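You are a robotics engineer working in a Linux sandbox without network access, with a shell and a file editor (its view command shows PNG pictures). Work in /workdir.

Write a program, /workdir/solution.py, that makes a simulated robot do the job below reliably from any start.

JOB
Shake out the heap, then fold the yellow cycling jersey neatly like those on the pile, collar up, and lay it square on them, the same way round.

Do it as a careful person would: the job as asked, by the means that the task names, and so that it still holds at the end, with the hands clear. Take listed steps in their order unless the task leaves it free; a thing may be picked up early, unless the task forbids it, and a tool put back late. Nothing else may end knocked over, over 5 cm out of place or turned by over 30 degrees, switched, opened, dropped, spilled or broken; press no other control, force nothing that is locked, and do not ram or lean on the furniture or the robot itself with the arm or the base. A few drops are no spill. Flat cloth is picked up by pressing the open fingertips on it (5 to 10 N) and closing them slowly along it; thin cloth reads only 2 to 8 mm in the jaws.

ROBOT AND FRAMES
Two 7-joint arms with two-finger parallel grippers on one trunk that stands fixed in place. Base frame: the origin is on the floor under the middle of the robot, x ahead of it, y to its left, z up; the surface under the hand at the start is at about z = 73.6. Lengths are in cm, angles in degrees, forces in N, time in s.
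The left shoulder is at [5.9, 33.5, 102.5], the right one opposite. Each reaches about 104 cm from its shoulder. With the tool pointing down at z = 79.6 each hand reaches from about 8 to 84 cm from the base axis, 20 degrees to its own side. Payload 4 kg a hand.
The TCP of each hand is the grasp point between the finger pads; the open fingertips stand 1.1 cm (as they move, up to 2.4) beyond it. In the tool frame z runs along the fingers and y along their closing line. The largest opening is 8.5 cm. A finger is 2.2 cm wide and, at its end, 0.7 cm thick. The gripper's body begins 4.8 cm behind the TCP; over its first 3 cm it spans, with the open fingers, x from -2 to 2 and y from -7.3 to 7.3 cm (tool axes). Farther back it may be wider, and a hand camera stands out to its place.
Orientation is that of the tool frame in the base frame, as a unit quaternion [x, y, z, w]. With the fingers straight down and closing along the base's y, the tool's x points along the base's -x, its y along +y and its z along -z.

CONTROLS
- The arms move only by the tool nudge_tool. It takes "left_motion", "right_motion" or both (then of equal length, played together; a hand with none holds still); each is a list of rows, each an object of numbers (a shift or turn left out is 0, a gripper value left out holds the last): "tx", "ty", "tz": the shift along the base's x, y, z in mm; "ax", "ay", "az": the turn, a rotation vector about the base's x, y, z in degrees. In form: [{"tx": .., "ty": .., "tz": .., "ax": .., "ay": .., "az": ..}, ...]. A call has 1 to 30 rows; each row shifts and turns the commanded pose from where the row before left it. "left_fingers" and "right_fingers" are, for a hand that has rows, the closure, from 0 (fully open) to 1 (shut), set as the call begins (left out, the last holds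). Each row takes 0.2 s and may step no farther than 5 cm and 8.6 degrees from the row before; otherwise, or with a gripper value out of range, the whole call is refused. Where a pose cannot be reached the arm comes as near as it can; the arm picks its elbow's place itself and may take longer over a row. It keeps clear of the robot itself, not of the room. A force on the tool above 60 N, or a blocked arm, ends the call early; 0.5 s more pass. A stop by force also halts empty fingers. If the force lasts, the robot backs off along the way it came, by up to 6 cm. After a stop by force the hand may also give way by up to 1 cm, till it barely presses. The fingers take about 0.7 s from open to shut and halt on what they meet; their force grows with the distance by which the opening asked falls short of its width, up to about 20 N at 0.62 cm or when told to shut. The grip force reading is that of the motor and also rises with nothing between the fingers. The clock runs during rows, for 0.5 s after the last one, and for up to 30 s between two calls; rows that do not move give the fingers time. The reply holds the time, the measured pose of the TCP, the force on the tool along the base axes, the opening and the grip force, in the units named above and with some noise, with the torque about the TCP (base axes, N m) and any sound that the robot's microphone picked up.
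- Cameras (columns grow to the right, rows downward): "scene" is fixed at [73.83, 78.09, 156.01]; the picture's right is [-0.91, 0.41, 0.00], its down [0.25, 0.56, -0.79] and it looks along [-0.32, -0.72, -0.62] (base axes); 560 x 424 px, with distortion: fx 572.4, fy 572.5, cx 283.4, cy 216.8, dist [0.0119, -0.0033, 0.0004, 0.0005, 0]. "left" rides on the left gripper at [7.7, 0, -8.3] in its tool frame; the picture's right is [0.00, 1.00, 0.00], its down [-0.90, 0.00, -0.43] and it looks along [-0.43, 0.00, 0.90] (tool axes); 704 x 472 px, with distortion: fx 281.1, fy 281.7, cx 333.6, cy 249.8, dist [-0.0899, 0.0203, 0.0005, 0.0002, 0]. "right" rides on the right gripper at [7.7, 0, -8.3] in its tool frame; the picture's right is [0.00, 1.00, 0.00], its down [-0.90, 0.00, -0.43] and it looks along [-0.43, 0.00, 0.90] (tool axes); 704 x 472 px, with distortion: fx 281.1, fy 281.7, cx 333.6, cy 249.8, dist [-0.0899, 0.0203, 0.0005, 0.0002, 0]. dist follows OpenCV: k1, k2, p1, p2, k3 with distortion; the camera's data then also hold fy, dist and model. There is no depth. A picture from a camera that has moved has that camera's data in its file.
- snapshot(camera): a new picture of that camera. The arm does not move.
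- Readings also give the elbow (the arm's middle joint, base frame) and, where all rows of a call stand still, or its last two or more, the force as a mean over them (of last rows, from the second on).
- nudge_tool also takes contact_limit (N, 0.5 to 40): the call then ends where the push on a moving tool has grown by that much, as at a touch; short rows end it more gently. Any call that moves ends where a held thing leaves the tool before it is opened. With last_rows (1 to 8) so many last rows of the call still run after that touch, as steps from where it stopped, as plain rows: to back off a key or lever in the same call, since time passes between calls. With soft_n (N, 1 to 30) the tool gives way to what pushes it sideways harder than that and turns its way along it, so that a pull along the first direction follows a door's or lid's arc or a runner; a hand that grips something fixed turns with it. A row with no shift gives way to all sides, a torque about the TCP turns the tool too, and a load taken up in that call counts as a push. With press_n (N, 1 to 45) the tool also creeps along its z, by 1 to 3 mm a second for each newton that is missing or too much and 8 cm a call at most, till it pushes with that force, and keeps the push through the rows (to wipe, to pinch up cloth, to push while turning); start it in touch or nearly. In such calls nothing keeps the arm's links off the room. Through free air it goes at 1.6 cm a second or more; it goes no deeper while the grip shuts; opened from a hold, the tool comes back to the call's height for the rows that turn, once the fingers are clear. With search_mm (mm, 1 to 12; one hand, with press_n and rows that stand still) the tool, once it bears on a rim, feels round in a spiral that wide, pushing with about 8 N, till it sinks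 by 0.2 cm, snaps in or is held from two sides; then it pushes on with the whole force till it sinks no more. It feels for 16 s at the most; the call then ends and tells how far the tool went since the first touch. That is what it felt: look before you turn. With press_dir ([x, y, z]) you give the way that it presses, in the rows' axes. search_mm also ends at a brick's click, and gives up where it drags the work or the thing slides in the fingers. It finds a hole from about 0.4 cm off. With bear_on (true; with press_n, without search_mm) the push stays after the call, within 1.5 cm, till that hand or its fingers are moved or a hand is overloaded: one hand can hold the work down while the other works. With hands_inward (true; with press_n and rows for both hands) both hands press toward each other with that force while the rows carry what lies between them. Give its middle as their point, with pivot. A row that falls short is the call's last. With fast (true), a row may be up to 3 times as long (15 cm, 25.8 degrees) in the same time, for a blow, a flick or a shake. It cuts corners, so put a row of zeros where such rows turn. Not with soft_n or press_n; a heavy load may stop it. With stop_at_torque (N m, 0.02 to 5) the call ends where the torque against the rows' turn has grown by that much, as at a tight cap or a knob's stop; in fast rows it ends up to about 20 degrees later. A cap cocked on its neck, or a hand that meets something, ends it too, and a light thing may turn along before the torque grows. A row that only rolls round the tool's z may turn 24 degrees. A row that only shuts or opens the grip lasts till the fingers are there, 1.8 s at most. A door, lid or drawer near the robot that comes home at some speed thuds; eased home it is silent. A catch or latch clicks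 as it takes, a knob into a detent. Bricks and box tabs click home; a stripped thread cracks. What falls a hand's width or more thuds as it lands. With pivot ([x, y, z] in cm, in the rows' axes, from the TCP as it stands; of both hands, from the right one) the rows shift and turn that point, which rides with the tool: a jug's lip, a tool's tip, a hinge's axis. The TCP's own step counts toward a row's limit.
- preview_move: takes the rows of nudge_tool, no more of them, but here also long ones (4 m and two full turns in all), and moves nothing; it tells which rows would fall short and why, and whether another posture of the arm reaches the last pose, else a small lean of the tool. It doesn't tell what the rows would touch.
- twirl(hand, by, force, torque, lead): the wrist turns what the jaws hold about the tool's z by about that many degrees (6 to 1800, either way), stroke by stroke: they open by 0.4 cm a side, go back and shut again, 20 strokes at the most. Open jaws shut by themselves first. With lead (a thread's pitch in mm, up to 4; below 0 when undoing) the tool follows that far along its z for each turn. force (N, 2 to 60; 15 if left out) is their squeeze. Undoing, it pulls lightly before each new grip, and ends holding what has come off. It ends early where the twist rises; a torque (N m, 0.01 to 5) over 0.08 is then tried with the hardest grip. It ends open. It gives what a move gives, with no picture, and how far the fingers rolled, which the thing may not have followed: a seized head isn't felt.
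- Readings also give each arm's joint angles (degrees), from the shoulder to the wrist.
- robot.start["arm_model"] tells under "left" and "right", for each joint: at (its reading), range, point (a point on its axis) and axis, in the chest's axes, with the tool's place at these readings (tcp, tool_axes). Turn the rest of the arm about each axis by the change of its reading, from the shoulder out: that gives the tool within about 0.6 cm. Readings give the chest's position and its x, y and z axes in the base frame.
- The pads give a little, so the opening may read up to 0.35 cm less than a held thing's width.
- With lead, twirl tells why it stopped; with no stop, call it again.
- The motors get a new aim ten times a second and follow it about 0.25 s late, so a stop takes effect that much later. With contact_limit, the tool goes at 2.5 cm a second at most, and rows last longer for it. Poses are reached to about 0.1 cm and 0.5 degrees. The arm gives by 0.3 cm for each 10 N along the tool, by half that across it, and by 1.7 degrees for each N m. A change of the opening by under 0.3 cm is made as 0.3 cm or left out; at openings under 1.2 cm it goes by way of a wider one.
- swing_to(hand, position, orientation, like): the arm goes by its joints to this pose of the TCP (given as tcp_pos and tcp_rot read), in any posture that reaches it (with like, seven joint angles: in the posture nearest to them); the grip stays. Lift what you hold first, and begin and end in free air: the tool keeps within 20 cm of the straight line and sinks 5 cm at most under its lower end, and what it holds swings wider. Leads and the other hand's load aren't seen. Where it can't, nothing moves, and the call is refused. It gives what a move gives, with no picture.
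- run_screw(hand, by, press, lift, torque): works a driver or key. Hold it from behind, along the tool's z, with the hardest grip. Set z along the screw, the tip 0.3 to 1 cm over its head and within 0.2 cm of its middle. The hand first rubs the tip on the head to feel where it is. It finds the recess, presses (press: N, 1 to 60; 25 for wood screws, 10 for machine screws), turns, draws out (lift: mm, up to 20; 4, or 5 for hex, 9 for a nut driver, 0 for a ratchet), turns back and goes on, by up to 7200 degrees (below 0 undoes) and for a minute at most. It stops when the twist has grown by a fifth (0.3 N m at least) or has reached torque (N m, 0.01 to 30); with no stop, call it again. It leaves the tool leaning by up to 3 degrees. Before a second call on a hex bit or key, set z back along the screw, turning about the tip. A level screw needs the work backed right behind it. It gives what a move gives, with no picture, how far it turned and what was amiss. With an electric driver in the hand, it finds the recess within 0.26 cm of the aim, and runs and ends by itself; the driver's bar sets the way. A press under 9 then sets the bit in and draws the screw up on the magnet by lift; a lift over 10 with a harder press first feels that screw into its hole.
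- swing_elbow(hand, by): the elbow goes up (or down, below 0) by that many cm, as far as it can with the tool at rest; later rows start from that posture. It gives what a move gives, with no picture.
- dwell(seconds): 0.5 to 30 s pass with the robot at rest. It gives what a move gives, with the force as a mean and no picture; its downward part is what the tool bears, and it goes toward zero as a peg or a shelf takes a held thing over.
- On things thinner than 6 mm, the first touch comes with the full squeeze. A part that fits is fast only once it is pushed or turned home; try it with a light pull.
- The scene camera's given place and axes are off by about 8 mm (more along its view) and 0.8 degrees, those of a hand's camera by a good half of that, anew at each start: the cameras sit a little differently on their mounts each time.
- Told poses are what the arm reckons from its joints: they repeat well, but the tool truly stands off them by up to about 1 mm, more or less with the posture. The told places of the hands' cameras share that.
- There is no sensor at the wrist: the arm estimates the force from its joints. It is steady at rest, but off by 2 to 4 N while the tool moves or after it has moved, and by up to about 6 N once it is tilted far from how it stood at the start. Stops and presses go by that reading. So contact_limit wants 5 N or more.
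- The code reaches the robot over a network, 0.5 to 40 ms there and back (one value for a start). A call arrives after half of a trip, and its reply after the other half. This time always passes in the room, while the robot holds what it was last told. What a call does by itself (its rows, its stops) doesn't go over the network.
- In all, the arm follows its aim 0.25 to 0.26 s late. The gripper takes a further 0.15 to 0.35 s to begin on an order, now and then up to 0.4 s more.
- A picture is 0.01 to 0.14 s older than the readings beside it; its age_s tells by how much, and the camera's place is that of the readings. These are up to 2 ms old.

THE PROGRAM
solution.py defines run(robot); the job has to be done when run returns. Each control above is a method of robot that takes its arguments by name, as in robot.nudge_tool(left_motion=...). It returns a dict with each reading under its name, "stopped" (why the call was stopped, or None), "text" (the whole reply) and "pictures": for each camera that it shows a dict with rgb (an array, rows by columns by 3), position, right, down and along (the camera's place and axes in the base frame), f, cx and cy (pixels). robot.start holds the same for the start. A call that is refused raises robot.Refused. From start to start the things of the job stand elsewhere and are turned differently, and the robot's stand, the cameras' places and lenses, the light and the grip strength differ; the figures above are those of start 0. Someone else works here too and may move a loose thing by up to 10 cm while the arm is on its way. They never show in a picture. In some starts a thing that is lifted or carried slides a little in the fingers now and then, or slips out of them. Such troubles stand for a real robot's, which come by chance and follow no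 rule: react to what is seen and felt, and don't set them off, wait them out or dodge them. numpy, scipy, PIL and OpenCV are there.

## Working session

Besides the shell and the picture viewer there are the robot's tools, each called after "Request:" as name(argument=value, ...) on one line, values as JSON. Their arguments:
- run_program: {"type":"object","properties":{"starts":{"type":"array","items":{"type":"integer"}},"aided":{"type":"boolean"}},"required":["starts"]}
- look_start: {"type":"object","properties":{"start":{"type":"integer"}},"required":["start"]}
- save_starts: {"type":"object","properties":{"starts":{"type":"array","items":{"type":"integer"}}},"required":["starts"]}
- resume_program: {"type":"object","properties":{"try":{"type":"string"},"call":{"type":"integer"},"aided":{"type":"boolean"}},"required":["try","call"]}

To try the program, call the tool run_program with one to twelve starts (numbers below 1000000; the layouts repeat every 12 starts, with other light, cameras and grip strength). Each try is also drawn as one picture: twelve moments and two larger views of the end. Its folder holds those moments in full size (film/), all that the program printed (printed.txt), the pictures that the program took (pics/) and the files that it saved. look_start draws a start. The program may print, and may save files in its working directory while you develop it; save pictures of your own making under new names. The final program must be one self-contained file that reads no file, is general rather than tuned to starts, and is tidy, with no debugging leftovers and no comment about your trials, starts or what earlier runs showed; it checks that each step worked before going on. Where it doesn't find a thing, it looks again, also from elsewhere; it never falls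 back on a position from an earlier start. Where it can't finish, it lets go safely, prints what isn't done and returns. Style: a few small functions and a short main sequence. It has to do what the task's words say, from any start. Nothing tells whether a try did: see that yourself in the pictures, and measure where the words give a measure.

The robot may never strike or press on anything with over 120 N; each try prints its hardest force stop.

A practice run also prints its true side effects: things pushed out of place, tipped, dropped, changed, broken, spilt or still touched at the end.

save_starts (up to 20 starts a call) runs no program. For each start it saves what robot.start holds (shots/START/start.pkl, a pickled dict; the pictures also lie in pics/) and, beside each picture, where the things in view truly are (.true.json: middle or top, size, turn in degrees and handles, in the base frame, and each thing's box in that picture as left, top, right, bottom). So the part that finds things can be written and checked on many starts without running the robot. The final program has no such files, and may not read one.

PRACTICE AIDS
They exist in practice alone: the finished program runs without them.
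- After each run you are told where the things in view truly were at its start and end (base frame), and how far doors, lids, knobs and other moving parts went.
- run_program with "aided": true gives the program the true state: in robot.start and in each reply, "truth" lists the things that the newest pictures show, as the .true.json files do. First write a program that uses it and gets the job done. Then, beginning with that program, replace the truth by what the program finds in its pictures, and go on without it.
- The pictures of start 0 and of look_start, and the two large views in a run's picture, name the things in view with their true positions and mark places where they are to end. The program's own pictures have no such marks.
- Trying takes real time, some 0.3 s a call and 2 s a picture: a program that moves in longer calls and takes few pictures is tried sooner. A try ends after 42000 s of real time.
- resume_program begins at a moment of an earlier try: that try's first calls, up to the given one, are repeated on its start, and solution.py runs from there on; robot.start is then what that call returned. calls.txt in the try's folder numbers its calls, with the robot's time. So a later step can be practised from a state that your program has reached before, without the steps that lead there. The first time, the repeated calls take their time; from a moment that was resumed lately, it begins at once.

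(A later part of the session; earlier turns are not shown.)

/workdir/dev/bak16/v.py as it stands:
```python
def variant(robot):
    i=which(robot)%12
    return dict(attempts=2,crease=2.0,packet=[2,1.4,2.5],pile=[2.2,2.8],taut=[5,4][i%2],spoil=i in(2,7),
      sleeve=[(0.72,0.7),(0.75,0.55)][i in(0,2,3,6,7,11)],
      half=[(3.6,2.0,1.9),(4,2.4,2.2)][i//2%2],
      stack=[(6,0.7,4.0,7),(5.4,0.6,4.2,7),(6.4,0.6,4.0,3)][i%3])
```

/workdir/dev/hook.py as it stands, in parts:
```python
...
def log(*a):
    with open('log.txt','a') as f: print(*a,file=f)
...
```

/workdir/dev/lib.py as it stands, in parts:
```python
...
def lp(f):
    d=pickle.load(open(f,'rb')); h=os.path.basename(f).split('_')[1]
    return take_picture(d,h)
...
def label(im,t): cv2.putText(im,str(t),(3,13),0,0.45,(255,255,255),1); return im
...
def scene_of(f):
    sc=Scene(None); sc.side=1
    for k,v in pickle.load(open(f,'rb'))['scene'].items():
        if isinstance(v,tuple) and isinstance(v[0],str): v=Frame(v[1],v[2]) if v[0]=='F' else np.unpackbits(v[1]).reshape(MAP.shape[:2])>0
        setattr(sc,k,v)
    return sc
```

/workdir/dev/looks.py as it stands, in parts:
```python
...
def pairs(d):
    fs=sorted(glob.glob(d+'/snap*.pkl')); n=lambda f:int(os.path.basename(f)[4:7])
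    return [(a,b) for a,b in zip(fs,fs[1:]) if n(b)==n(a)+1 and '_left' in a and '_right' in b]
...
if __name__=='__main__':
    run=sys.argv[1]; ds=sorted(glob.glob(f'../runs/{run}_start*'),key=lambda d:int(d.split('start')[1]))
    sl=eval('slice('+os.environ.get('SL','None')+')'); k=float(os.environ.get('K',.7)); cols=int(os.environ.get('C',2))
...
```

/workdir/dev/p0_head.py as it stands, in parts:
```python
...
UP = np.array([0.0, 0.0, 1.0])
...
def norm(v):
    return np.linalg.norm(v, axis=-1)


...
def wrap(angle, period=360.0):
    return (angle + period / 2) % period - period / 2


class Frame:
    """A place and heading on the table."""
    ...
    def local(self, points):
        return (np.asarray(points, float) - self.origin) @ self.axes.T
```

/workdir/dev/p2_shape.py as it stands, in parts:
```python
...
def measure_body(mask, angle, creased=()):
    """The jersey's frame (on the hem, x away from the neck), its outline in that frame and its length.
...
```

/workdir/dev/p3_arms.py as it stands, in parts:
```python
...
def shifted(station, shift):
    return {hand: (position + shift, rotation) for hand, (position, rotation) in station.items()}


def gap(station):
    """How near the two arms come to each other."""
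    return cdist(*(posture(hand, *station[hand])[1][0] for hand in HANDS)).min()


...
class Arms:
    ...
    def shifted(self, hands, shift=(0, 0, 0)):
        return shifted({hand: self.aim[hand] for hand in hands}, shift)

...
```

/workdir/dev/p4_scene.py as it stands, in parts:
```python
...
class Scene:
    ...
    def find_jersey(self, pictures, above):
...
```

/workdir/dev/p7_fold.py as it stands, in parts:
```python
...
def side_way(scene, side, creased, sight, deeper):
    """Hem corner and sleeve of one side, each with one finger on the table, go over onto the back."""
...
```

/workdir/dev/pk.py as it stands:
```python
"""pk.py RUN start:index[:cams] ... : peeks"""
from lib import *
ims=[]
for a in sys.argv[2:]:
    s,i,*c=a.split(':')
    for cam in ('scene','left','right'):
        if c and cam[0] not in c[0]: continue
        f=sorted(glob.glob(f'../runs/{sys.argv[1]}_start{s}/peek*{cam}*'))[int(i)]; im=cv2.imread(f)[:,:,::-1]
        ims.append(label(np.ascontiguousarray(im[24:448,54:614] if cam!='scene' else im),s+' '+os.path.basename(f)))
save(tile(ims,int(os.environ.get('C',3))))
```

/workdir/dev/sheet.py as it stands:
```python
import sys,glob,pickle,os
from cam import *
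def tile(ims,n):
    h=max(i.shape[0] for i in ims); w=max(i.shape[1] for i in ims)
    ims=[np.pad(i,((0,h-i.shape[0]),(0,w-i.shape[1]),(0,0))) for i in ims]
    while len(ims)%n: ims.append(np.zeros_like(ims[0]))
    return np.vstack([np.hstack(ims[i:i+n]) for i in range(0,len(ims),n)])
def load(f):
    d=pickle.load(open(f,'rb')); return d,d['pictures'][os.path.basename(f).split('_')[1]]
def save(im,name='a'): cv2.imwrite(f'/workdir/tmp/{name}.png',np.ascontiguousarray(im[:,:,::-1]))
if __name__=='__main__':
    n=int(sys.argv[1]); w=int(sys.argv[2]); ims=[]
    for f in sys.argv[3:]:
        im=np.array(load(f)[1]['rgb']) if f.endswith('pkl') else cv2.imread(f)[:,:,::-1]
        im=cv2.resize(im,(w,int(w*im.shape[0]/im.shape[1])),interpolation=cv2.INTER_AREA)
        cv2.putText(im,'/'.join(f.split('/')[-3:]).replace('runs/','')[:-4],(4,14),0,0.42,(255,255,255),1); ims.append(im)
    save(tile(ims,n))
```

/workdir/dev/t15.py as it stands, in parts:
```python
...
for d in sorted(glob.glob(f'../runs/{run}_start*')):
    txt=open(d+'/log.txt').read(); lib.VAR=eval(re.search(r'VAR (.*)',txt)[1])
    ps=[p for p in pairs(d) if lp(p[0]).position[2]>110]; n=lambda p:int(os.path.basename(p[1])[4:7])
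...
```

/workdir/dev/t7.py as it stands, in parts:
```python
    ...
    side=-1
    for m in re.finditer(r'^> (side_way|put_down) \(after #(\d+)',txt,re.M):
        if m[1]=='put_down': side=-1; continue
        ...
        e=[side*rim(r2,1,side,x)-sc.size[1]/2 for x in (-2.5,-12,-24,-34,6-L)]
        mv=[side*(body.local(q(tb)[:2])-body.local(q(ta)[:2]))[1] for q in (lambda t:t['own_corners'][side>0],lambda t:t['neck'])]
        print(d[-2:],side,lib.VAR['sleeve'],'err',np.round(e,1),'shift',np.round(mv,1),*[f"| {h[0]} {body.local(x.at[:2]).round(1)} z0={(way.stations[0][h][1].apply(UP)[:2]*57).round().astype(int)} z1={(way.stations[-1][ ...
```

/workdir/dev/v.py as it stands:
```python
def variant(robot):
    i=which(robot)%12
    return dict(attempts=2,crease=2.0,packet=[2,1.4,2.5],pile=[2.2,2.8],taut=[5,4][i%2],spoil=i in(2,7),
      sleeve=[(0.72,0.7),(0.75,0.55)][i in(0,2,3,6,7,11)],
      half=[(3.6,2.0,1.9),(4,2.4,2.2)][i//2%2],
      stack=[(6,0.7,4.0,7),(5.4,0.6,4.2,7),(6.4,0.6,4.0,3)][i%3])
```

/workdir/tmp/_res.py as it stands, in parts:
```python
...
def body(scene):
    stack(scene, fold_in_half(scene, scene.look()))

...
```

View /workdir/tmp/a.png

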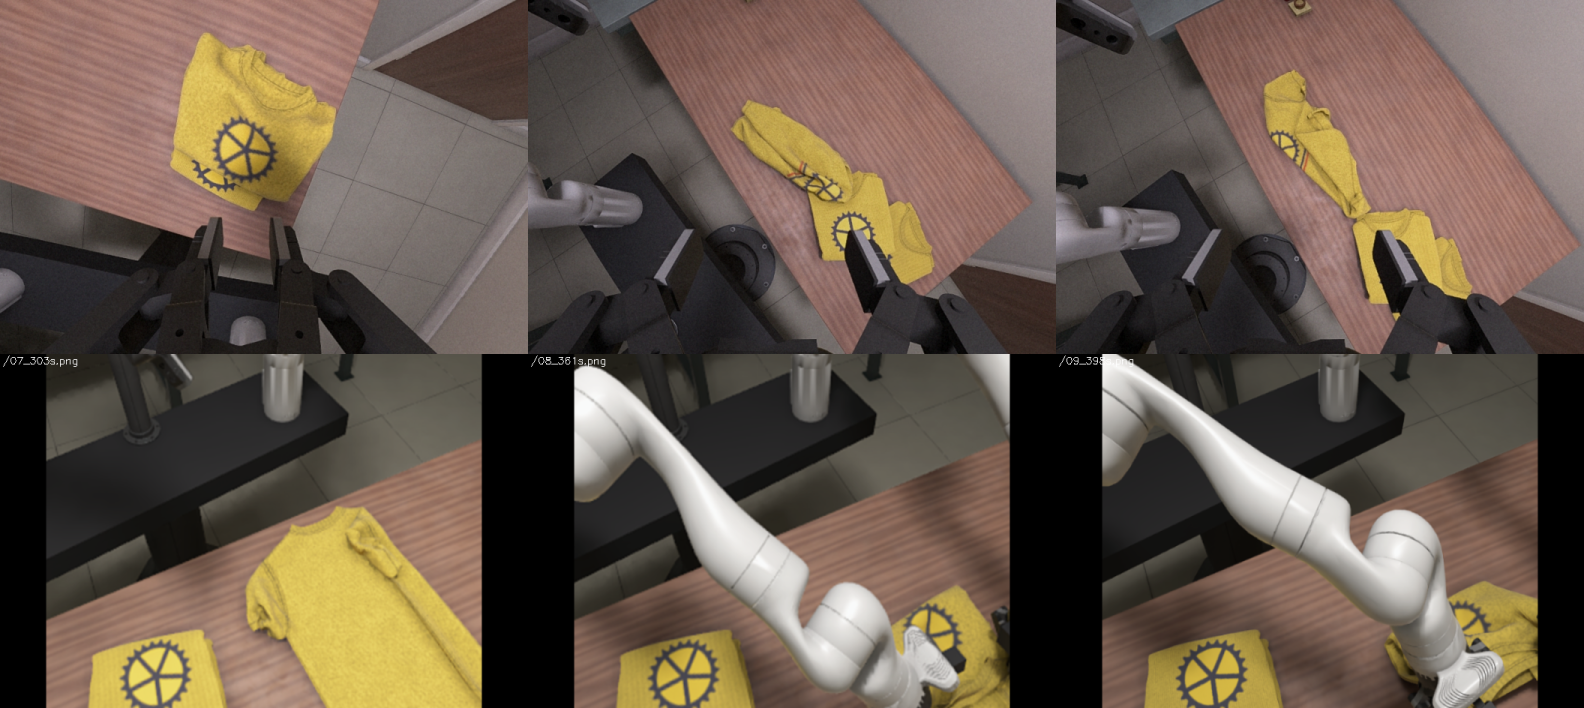

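```bash
cd /workdir/dev; python3 -c "
import pickle,glob
for f in sorted(glob.glob('../runs/016_start31/snap*')):
    if int(f.split('snap')[1][:3])>200:
        print(f[-20:],[(t['centre'],t['yaw'],t['tilt']) for t in pickle.load(open(f,'rb'))['truth'] if t['name'].startswith('folded')])"; cat fake.py; python3 - <<'E'
from lib import *
ims=[]
for s in (31,30):
  for f in sorted(glob.glob(f'../runs/016_start{s}/film/*'))[9:12]: ims.append(label(cv2.resize(cv2.imread(f)[:,:,::-1],(480,300)),f[-12:]))
save(tile(ims,3))
E
```

```text
1/snap203_right_.pkl [([44.8, -48.9, 78.0], -99.0, 0), ([45.7, -49.1, 75.9], -101.0, 0)]
1/snap208_right_.pkl [([44.8, -48.9, 78.0], -99.0, 0), ([45.7, -49.1, 75.9], -101.0, 0)]
"""dry run of the program against stored pictures with a kinematic stand-in"""
from lib import *
import lib
from looks import pairs
exec(open('v.py').read()); S=int(sys.argv[1]); which=lambda r:S
lib.VAR=variant(None); lib.peek=lambda *a:None; lib.has_moved=lambda *a:False; lib.left_behind=lambda *a:np.zeros(2); lib.VAR.update(trials=0,crease=9)
def report(way):
    print('  cost',round(way.cost),{h:x.at[:2].round(1).tolist() for h,x in way.holds.items()},'gap',[round(gap(s)) for s in way.stations] if len(way.hands)>1 else '')
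    for st in (way.stations[0],way.stations[-1]):
        print('     ',*[f"{h[0]} {p.round().astype(int).tolist()} z={(r.apply(UP)[:2]*57).round().astype(int).tolist()} yaw={round(bearing(r.apply([1,0,0])))} d={norm(posture(h,p,r)[2][0]):.0f} |" for h,(p,r) in st.items()])
def w(n):
    f=getattr(lib,n)
    def g(*a,**k):
        if n!='plan': print(n)
        r=f(*a,**k)
        if n=='plan': report(r)
        elif 'error' in n or n=='lies_flat': print('  =',np.round(r*1.,1))
        return r
    setattr(lib,n,g)
for n in 'plan draw_out open_out lay_by_hem side_way half_way stack_way put_down take_off_pile crease_error packet_errors pile_errors lies_flat'.split(): w(n)
class R:
    class Refused(Exception): pass
    def __init__(s,files): s.start=pickle.load(open(f'../shots/{S}/start.pkl','rb')); s.st={k:v for k,v in s.start.items() if k!='pictures'}; s.f=list(files); s.st['stopped']=None
    def snapshot(s,camera):
        if not s.f: sys.exit()
        d=pickle.load(open(s.f.pop(0),'rb')); return dict(pictures={camera:list(d['pictures'].values())[0]})
    def swing_to(s,hand,position,orientation,like): s.st[hand+'_tcp_pos'],s.st[hand+'_tcp_rot']=position,orientation; return dict(s.st)
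    def nudge_tool(s,**k):
        for h in HANDS:
            for r in k.get(h+'_motion',[]):
                v=np.array(list(r.values())); assert k.get('fast') or norm(v[:3])<=50 and norm(v[3:])<=8.6
                s.st[h+'_tcp_pos']=s.st[h+'_tcp_pos']+v[:3]/10; s.st[h+'_tcp_rot']=(Rotation.from_rotvec(v[3:],degrees=True)*Rotation.from_quat(s.st[h+'_tcp_rot'])).as_quat()
            if k.get('contact_limit')==6 and h+'_motion' in k: s.st[h+'_tcp_pos'][2]=scene_of(fs[14]).height+fingertip(8.5)
            if h+'_fingers' in k: s.st[h+'_gripper_width']=max(.3,8.5*(1-k[h+'_fingers']))
            s.st[h+'_ft_force']=[0,0,k.get('press_n',0)]
        return dict(s.st)
d=f'../runs/010_start{S}'; fs=sorted(glob.glob(d+'/snap*'))
def lk(d): return [p for p in pairs(d) if lp(p[0]).position[2]>107]
L=lk(d)[1:]
if S==12: L=L[:5]+[lk('../runs/011_start12')[i] for i in (3,6)]+[lk('../runs/013_start12')[1]]*2+[('../runs/013_start12/snap227_right_.pkl',)]
lib.run(R(fs[:10]+[fs[9]]+[f for p in L for f in p]))
```

View /workdir/tmp/a.png

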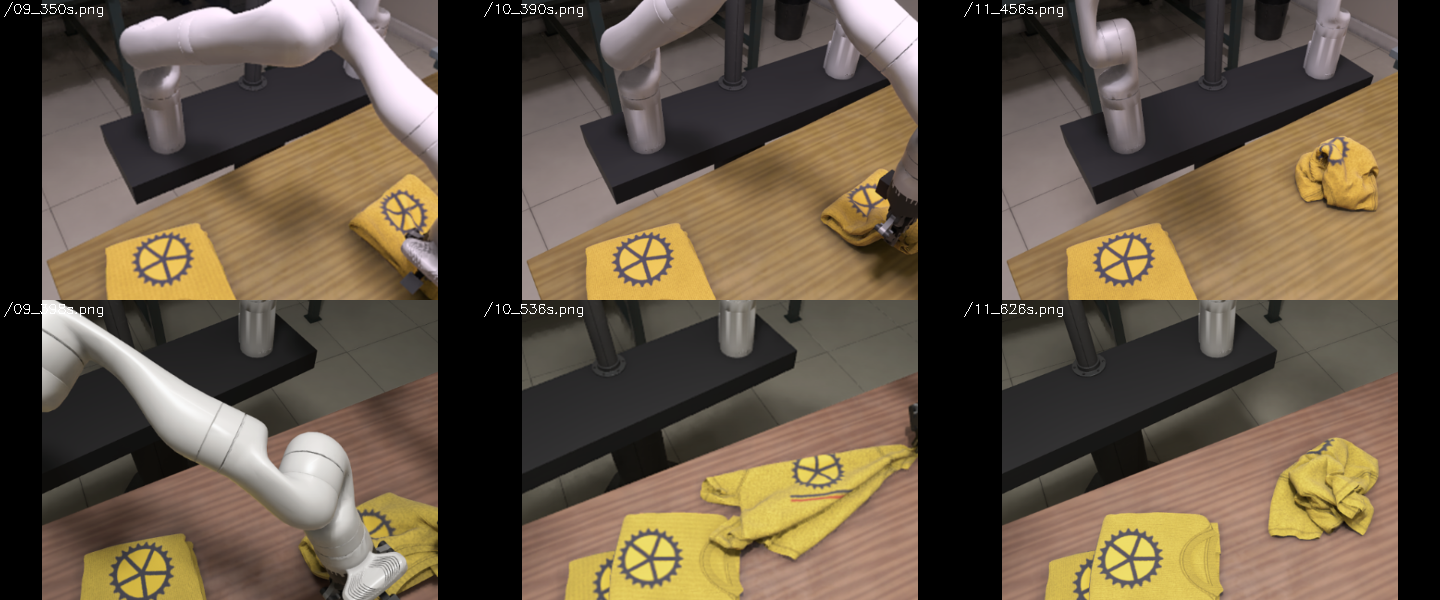

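```bash
cd /workdir/dev; C=3 python3 pk.py 016 30:3:lr 30:4:l 30:5 28:5; f() { awk -v a=$2 -v b=$3 '/^  #[0-9]+/{n=substr($1,2)+0} n>=a && n<=b' ../runs/016_start$1/log.txt | cut -c1-170; }; f 30 166 192 | grep -v "snap\|swing"
```

```text
> packet_errors (after #166)
   = packet_errors [1.5 0.8 0.4]
> stack (after #166)
> stack_way (after #166)
> plan (after #166)
   cost 74 {'left': [81.0, 28.2], 'right': [80.5, 9.9]}
      left: [81.27, 28.43, 88.11] w=8.48 F=[0.3, 0.4, 0.3] q=[1, 60, 1, 40, -9, 65, 3]
      right: [80.1, 9.66, 88.19] w=8.52 F=[-2.1, -1.3, 3.3] q=[37, 63, 1, 45, 30, 40, -59]
  #171 [2521s t=389.3] nudge_tool {'left_motion': 5, 'right_motion': 5, 'left_fingers': 0.2941176470588235, 'right_fingers': 0.2941176470588235}  
      left: [81.26, 28.49, 77.11] w=6.01 F=[-0.7, 1.7, -0.3] q=[0, 66, 0, 47, -9, 52, 5] 
      right: [80.06, 9.59, 77.29] w=6.01 F=[-2.1, -0.6, 3.3] q=[38, 71, 6, 47, 31, 30, -65]
  #172 [2542s t=390.7] nudge_tool {'left_motion': 4, 'right_motion': 4, 'press_n': 8.0}  
      left: [81.28, 28.51, 76.14] w=6.01 F=[-0.7, 0.5, 3.3] q=[1, 67, 0, 48, -9, 51, 5] 
      right: [80.03, 9.59, 76.76] w=6.01 F=[-2.2, -0.9, 4.0] q=[39, 72, 6, 47, 31, 29, -65]
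  #173 [2565s t=392.0] nudge_tool {'left_motion': 4, 'right_motion': 4, 'press_n': 8.0}  
      left: [81.28, 28.59, 76.08] w=6.08 F=[-2.8, 2.1, 7.4] q=[1, 67, 0, 48, -9, 51, 5] 
      right: [80.06, 9.55, 76.25] w=6.01 F=[-2.0, -1.0, 4.5] q=[38, 72, 6, 47, 31, 29, -66]
  #174 [2592s t=393.3] nudge_tool {'left_motion': 4, 'right_motion': 4, 'press_n': 8.0}  
      left: [81.28, 28.58, 76.08] w=6.08 F=[-2.5, 2.5, 7.5] q=[1, 67, 0, 48, -9, 50, 5] 
      right: [80.06, 9.58, 76.21] w=6.04 F=[-3.4, -1.6, 7.7] q=[39, 72, 6, 47, 31, 29, -66]
  #175 [2664s t=395.9] nudge_tool {'left_motion': 1, 'right_motion': 1, 'press_n': 8.0, 'left_fingers': 1.0, 'right_fingers': 1.0}  
      left: [81.53, 27.89, 76.64] w=0.48 F=[1.3, -0.9, 8.6] q=[1, 67, 0, 47, -10, 51, 5] 
      right: [80.12, 9.93, 76.68] w=0.81 F=[-1.7, 1.2, 8.6] q=[39, 72, 6, 48, 31, 28, -66]
  #178 peek ([[85.6, 23.6, 75.5], [83.3, 12.8, 74.4], [71.8, 13.5, 74.6], [77.3, 31.5, 73.9]], [83.3, 19.2, 75.2], 0.28, 78.8)
  #179 [2712s t=397.5] nudge_tool {'left_motion': 5, 'right_motion': 5}  
      left: [74.16, 28.7, 82.85] w=0.48 F=[0.4, -1.8, -1.2] q=[1, 58, 1, 52, -8, 64, 4] 
      right: [73.43, 9.5, 82.72] w=0.81 F=[-1.3, 2.7, 0.5] q=[23, 65, -22, 46, 17, 48, -39]
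  #182 peek ([[78.1, 23.9, 79.5], [75.2, 12.7, 79.3], [68.7, 12.8, 76.0], [72.3, 31.4, 78.9]], [75.7, 19.4, 80.3], 0.23, 85.1)
> left_behind (after #182)
   = left_behind 0.0
> left_behind (after #183)
   = left_behind 0.0
  #185 [2840s t=403.0] nudge_tool {'left_motion': 21, 'right_motion': 21}  
      left: [43.65, -8.86, 104.57] w=0.48 F=[1.2, -0.2, -1.3] q=[52, 19, -4, 89, 19, 49, -48] 
      right: [38.01, -26.67, 103.94] w=0.75 F=[0.6, 3.3, 1.5] q=[16, -12, -1, 123, 9, 47, -40]
  #188 [2960s t=407.5] nudge_tool {'left_motion': 18, 'right_motion': 18}  
      left: [66.54, -16.08, 81.35] w=0.44 F=[1.0, -2.9, -1.6] q=[20, 76, -28, 30, -8, 65, -4] 
      right: [60.36, -35.82, 80.82] w=0.75 F=[1.9, 1.8, 1.6] q=[-31, 50, -17, 90, -27, 44, 22]
  #191 peek ([[68.6, -23.2, 79.2], [62.2, -32.3, 78.9], [54.5, -30.6, 78.9], [63.5, -14.0, 78.7]], [64.9, -26.6, 79.6], 0.27, 83.3)
  #192 [2993s t=408.9] nudge_tool {'left_motion': 1, 'right_motion': 1, 'left_fingers': 0.6470588235294117, 'right_fingers': 0.6470588235294117}  
      left: [66.76, -15.91, 81.32] w=2.96 F=[2.2, 0.9, -0.6] q=[20, 76, -28, 30, -8, 66, -4] 
      right: [60.37, -36.04, 80.7] w=2.96 F=[0.3, 0.2, 0.1] q=[-31, 50, -18, 90, -27, 44, 22]
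```

View /workdir/tmp/a.png

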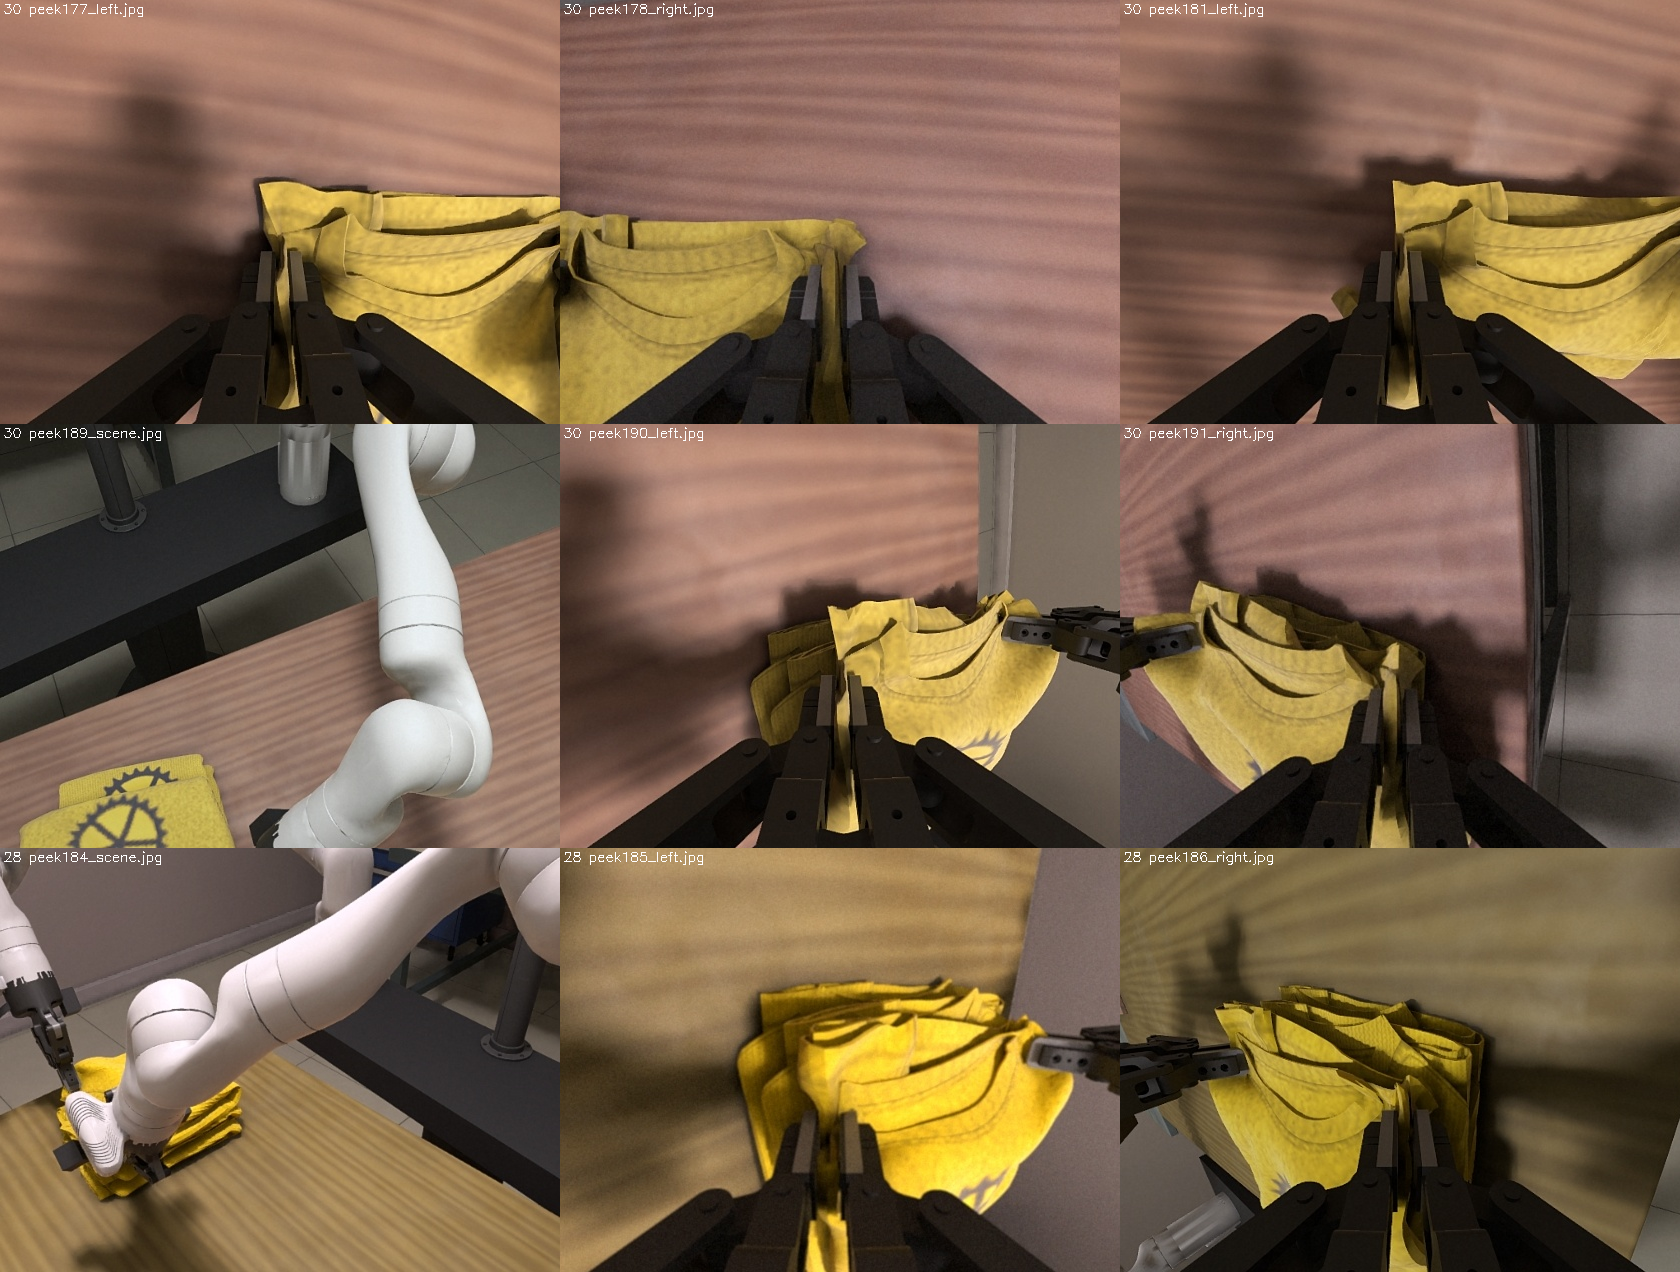

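```bash
cd /workdir/dev; cat > t16.py <<'E'
"""pile estimate against truth"""
from lib import *
for d in sorted(glob.glob(f'../runs/{sys.argv[1]}_start*')):
    last=None; out=[]; T=None
    for f in sorted(glob.glob(d+'/snap*'))[11:]:
        r=pickle.load(open(f,'rb')); p=r['scene']['pile']
        t=sorted([x for x in r['truth'] if x['name'].startswith('folded')],key=lambda x:-x['centre'][2])
        if len(t)==2 and T is None: T=Frame(t[0]['centre'][:2],t[0]['yaw']+90); top=t[0]['foot_top_z'][1]; sz=t[0]['size']; tb=t[1]['foot_top_z'][0]; low=T.local(t[1]['centre'][:2]).round(1)
        if T and (last is None or norm(last-p[1])>.01):
            last=p[1]; out.append(f"#{os.path.basename(f)[4:7]} {T.local(p[1]).round(1)} {wrap(p[2]-T.angle):.1f}"); sc=r['scene']
    print(d[-2:],sz[:2],sc['size'].round(1),'emb',T.local(sc['emblem'][:2]).round(1),'dz',round(sc['emblem'][2]-top,1),round(sc['height']-tb,1),'|',' ; '.join(out))
E
python3 t16.py 016; python3 t16.py 015
```

```text
24 [21.5, 24.4] [23.6 21.3] emb [-5.3  0.6] dz -0.5 0.1 | #051 [-0.1 -0.2] -1.8
25 [21.5, 24.4] [22.9 20.8] emb [-5.2  0.4] dz -0.6 0.1 | #038 [-0.1 -0.1] -0.4
26 [21.5, 24.4] [22.9 20.6] emb [-5.2  0.6] dz -0.7 0.1 | #045 [-0.2 -0. ] -1.5
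27 [21.5, 24.4] [22.6 20.4] emb [-5.3  0.5] dz -0.5 0.1 | #035 [-0.2 -0.2] -1.2
28 [21.5, 24.4] [22.9 20.7] emb [-5.3  0.5] dz -0.5 0.1 | #035 [-0.2  0. ] -0.8
29 [21.5, 24.4] [23.1 20.8] emb [-5.2  0.4] dz -0.5 0.2 | #035 [-0.  -0.3] -0.9
30 [21.5, 24.4] [22.9 20.7] emb [-7.2  8.1] dz -0.5 0.2 | #035 [-0.1 -0.2] -0.9 ; #196 [ 2.7 -1.2] -0.9 ; #221 [-2.1  7.4] -0.9
31 [21.5, 24.4] [22.4 20.3] emb [-5.4  0.7] dz -0.6 0.2 | #045 [-0.1 -0.1] -1.0 ; #061 [-3.2  1.4] -1.0 ; #117 [-0.3  0.1] -1.0
32 [21.5, 24.4] [22.8 20.6] emb [-5.2  0.6] dz -0.5 0.1 | #038 [-0.1 -0.1] -2.1
33 [21.5, 24.4] [22.5 20.3] emb [-5.3  0.5] dz -0.6 0.1 | #038 [-0.3 -0.2] -1.5 ; #054 [-0.  -1.2] -1.5 ; #197 [-0.3 -0.2] -1.5
34 [21.5, 24.4] [23.  20.7] emb [-5.4  0.6] dz -0.0 0.2 | #038 [-0.3 -0.2] -2.0
35 [21.5, 24.4] [22.9 20.7] emb [-5.4  0.6] dz -0.4 0.2 | #038 [-0.3 -0.1] -2.1
t0 [21.5, 24.4] [23.  20.8] emb [-5.1  0.6] dz -0.5 0.1 | #035 [ 0.  -0.2] -2.0
12 [21.5, 24.4] [22.6 20.4] emb [-5.2  0.5] dz -0.5 0.1 | #035 [-0.2 -0.2] -2.0
15 [21.5, 24.4] [23.2 20.9] emb [-5.2  0.5] dz -0.6 0.1 | #035 [-0.1 -0.2] -0.8
16 [21.5, 24.4] [23.  20.7] emb [-5.3  0.5] dz -0.5 0.1 | #035 [-0.2 -0.2] -1.5
17 [21.5, 24.4] [22.5 20.3] emb [-5.   0.5] dz -0.4 0.2 | #035 [-0.  -0.2] -1.0
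18 [21.5, 24.4] [23.  20.7] emb [-5.1  0.4] dz -0.5 0.2 | #035 [ 0.  -0.3] -1.1
20 [21.5, 24.4] [22.4 20.3] emb [-5.   0.5] dz -0.6 0.1 | #038 [-0.1 -0.2] -1.4
t3 [21.5, 24.4] [22.9 20.6] emb [-5.3  0.5] dz -0.6 0.1 | #035 [-0.2 -0.3] -1.3
t4 [21.5, 24.4] [23.2 21. ] emb [-5.2 -0.4] dz -0.6 0.1 | #035 [-0.4 -0. ] -1.3 ; #051 [ 0. -1.] -1.3
t5 [21.5, 24.4] [22.6 20.5] emb [-5.2  0.6] dz -0.5 0.1 | #035 [-0.1 -0.1] -0.8
t6 [21.5, 24.4] [22.6 20.6] emb [-5.   0.5] dz -0.5 0.1 | #035 [ 0.1 -0.1] -0.6
t8 [21.5, 24.4] [23.1 20.8] emb [-5.2  0.6] dz -0.6 0.1 | #038 [-0.1 -0.2] -1.1
```

```bash
cd /workdir/dev; cat > t17.py <<'E'
"""gaps along the side folds"""
from lib import *
import lib,re
from looks import pairs
run=sys.argv[1]
for d in sorted(glob.glob(f'../runs/{run}_start*')):
    txt=open(d+'/log.txt').read(); lib.VAR=eval(re.search(r'VAR (.*)',txt)[1])
    ps=[p for p in pairs(d) if lp(p[0]).position[2]>110]; n=lambda p:int(os.path.basename(p[1])[4:7])
    side=-1
    for m in re.finditer(r'^> (side_way|put_down) \(after #(\d+)',txt,re.M):
        if m[1]=='put_down': side=-1; continue
        k=int(m[2]); side=-side; cr=[] if side>0 else [1]
        i=[n(p) for p in ps].index(k); sc=scene_of(ps[i][1])
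        a=sc.find_jersey([lp(f) for f in ps[i]],.7); way=side_way(sc,side,cr,a,0)
        t=[t for t in pickle.load(open(ps[i][1],'rb'))['truth'] if 'neck' in t][0]; body,ring,L=measure_body(a.mask,sc.edge.angle,cr)
        print(d[-2:],side,round(way.cost),[round(gap(shifted(way.stations[0],h*UP)),1) for h in (12,8,4)],[round(gap(s)) for s in way.stations],body.local(np.array(t['own_corners']+[t['neck']])[:,:2]).round(1).tolist() if side>0 else '',round(t['top_z']-sc.height,1))
E
python3 t17.py 016 | sed 's/np.float64(\([^)]*\))/\1/g'; grep -h "STOP" ../runs/01[0-6]_*/log.txt | grep -v "held thing\|contact_limit" | cut -c1-220
```

```text
24 1 103 [4.5, 7.3, 10.3] [13, 13, 13, 13, 17, 24, 21] [[0.3, 17.1], [0.3, -17.6], [-34.6, -19.1], [-35.5, 17.0], [-47.1, -0.1]] 3.2
25 1 56 [7.7, 9.3, 11.2] [13, 13, 14, 17, 17, 17, 21] [[2.2, 16.2], [-0.3, -17.2], [-34.8, -16.8], [-32.9, 16.2], [-45.9, -0.0]] 3.0
25 -1 47 [14.3, 14.2, 14.2] [14, 14, 15, 14, 14, 14, 16]  4.1
26 1 115 [9.7, 10.9, 12.0] [13, 14, 14, 15, 16, 15, 14] [[1.2, 14.4], [-0.4, -16.0], [-32.9, -17.5], [-33.1, 19.2], [-46.2, 0.1]] 3.7
26 1 84 [10.4, 12.1, 13.5] [15, 15, 14, 15, 14, 15, 16] [[-0.9, 13.0], [0.8, -13.2], [-32.0, -17.0], [-35.5, 6.1], [-45.9, 0.2]] 4.1
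27 1 178 [9.3, 11.9, 14.6] [17, 18, 14, 14, 15, 14, 18] [[-0.5, 17.8], [-1.2, -15.3], [-31.7, -17.9], [-31.9, 15.7], [-47.1, 0.1]] 3.5
27 1 158 [8.1, 11.1, 13.9] [15, 16, 13, 15, 15, 16, 26] [[0.2, 15.0], [-1.9, -15.4], [-34.0, -16.3], [-32.8, 16.4], [-46.6, -0.4]] 3.6
27 -1 49 [10.7, 11.5, 12.4] [13, 14, 14, 14, 13, 14, 14]  3.6
28 1 97 [5.4, 8.0, 11.0] [13, 13, 13, 16, 18, 23, 25] [[0.7, 17.3], [-0.9, -16.3], [-35.5, -17.5], [-35.4, 15.7], [-47.2, 0.1]] 3.6
28 -1 48 [13.8, 13.9, 14.1] [14, 14, 13, 13, 13, 15, 13]  3.4
29 1 129 [8.2, 11.2, 13.1] [14, 13, 13, 14, 14, 23, 23] [[1.0, 17.0], [-1.5, -17.4], [-33.7, -18.6], [-32.7, 16.3], [-46.9, 0.1]] 3.6
29 -1 48 [13.1, 13.5, 14.0] [14, 14, 13, 13, 15, 13, 14]  3.6
30 1 127 [7.4, 9.8, 12.5] [14, 14, 14, 13, 17, 22, 19] [[0.7, 17.2], [-0.2, -16.2], [-33.7, -20.9], [-34.4, 15.7], [-46.8, -0.3]] 3.8
30 -1 63 [12.4, 12.5, 12.7] [13, 13, 13, 13, 13, 13, 15]  3.6
31 1 23 [9.9, 10.3, 11.4] [13, 13, 17, 21, 24, 25, 17] [[1.2, 16.4], [-1.1, -16.2], [-34.9, -14.1], [-33.5, 15.7], [-46.9, -0.0]] 4.0
31 -1 29 [8.5, 10.5, 12.4] [14, 14, 14, 14, 16, 17, 17]  3.8
32 1 89 [6.9, 9.1, 11.5] [13, 13, 14, 14, 19, 19, 20] [[0.5, 16.1], [-1.8, -15.2], [-35.6, -17.6], [-33.7, 15.7], [-47.0, -0.0]] 4.2
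32 -1 47 [13.1, 13.3, 13.6] [14, 15, 13, 13, 13, 13, 13]  3.7
33 1 56 [9.1, 10.4, 12.0] [13, 14, 13, 14, 15, 18, 17] [[1.3, 17.2], [-0.8, -17.6], [-35.3, -14.4], [-33.1, 16.5], [-46.9, -0.1]] 3.1
33 -1 45 [12.9, 12.8, 12.8] [13, 14, 13, 14, 13, 14, 14]  3.4
34 1 62 [9.8, 10.8, 11.8] [13, 13, 15, 16, 17, 15, 16] [[0.7, 17.3], [-1.4, -16.7], [-37.1, -17.0], [-34.0, 17.9], [-46.8, -0.4]] 3.6
34 -1 44 [8.5, 10.0, 11.5] [13, 14, 15, 15, 17, 14, 17]  3.7
  #204 [8640s t=464.8] nudge_tool {'left_motion': 4, 'right_motion': 4} STOP stopped in row 4 (right hand): the arm was blocked; the commanded pose is now the measured one 
  #253 [4134s t=606.9] nudge_tool {'left_motion': 3, 'right_motion': 3} STOP stopped in row 3 (left hand): the arm was blocked (arm near the other arm); the commanded pose is now the meas 
  #165 [2329s t=381.8] nudge_tool {'left_motion': 2, 'right_motion': 2} STOP stopped in row 1 (left hand): the arm was blocked (arm near the other arm); the commanded pose is now the meas 
  #213 [3051s t=438.2] nudge_tool {'right_motion': 25} STOP stopped in row 25 (left hand): the arm was blocked (hand on the other arm); the commanded pose is now the meas 
```

```bash
cd /workdir/dev; C=3 python3 pk.py 016 27:0 27:1 26:0; f() { awk -v a=$2 -v b=$3 '/^  #[0-9]+/{n=substr($1,2)+0} n>=a && n<=b' ../runs/016_start$1/log.txt | cut -c1-170; }; f 27 138 151 | grep -v "swing"; grep "#161 snap" ../runs/016_start24/log.txt
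```

```text
  #138 snap right ([[82.8, 46.0, 74.6], [79.3, 13.1, 74.4], [48.7, 13.0, 74.3], [51.3, 46.5, 74.3]], [34.9, 32.2, 74.4], 0.91, 77.7)
> lies_flat (after #138)
   = lies_flat 1.0
> side_way (after #138)
> plan (after #138)
   cost 178 {'left': [80.9, 45.1], 'right': [47.4, 50.6]}
      left: [80.82, 59.09, 88.44] w=8.47 F=[-0.1, 0.0, 1.4] q=[-22, 76, 2, 2, -9, 87, 26]
      right: [46.53, 35.75, 88.36] w=8.51 F=[1.9, 0.2, -2.0] q=[62, 53, -6, 82, 114, 22, -124]
  #141 [2536s t=375.1] nudge_tool {'left_motion': 3, 'right_motion': 3}  
      left: [81.03, 45.12, 88.56] w=8.47 F=[0.7, 1.5, -0.1] q=[-10, 62, 3, 36, -7, 68, 18] 
      right: [46.58, 49.72, 88.23] w=8.51 F=[1.0, 0.3, -1.2] q=[66, 70, -17, 41, 71, 32, -70]
  #142 snap left ([[82.8, 46.0, 74.6], [79.3, 13.1, 74.4], [48.7, 13.0, 74.3], [51.3, 46.5, 74.3]], [34.9, 32.2, 74.4], 0.91, 77.7)
  #143 snap right ([[82.8, 46.0, 74.6], [79.3, 13.1, 74.4], [48.7, 13.0, 74.3], [51.3, 46.5, 74.3]], [34.9, 32.2, 74.4], 0.91, 77.7)
  #144 [2550s t=377.4] nudge_tool {'left_motion': 5, 'right_motion': 5, 'left_fingers': 0.5294117647058824, 'right_fingers': 0.5294117647058824}  
      left: [81.03, 45.1, 77.18] w=3.95 F=[0.0, 0.0, 2.0] q=[-10, 68, 4, 44, -10, 54, 21] 
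      right: [46.47, 49.74, 77.01] w=4.03 F=[0.8, -0.2, -0.9] q=[68, 80, -10, 40, 79, 26, -84]
  #145 [2570s t=378.8] nudge_tool {'left_motion': 4, 'right_motion': 4, 'press_n': 8.0}  
      left: [81.13, 45.12, 76.83] w=3.99 F=[-1.3, 0.1, 6.4] q=[-10, 68, 4, 44, -10, 54, 21] 
      right: [46.59, 49.87, 76.74] w=4.03 F=[0.1, -2.4, 6.0] q=[68, 80, -8, 40, 80, 25, -86]
  #146 [2592s t=380.1] nudge_tool {'left_motion': 1, 'right_motion': 1, 'press_n': 8.0, 'left_fingers': 1.0, 'right_fingers': 1.0}  
      left: [81.19, 44.93, 76.98] w=0.3 F=[-0.6, -1.3, 7.0] q=[-10, 68, 4, 44, -10, 54, 20] 
      right: [46.83, 49.83, 76.81] w=0.27 F=[1.8, -2.9, 6.8] q=[68, 80, -8, 40, 80, 25, -87]
  #147 [2670s t=383.9] nudge_tool {'left_motion': 13, 'right_motion': 13}  
      left: [79.16, 34.95, 77.63] w=0.3 F=[2.4, 0.3, 4.1] q=[32, 76, 39, 55, 21, 50, -32] 
      right: [45.11, 34.18, 77.5] w=0.23 F=[1.4, 0.3, 3.8] q=[37, 68, -37, 87, 153, 27, -140]
  #150 peek ([[81.1, 37.0, 76.2], [79.8, 15.3, 74.4], [48.7, 13.0, 74.3], [47.3, 37.3, 75.0]], [34.2, 31.7, 74.4], 0.68, 78.1)
  #151 [2694s t=385.1] nudge_tool {'left_motion': 1, 'right_motion': 1, 'left_fingers': 0.7058823529411764, 'right_fingers': 0.7058823529411764}  
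      left: [79.16, 34.96, 77.58] w=2.51 F=[2.8, 0.5, 4.2] q=[32, 77, 39, 55, 21, 50, -32] 
      right: [44.98, 34.27, 77.51] w=2.47 F=[0.2, -0.4, 4.1] q=[37, 68, -37, 87, 153, 27, -140]
  #161 snap right ([[82.1, 5.3, 73.7], [82.8, 36.1, 73.8], [43.3, 34.9, 76.0], [48.0, 2.9, 73.7]], [36.2, 21.4, 73.7], 0.86, 77.4)
```

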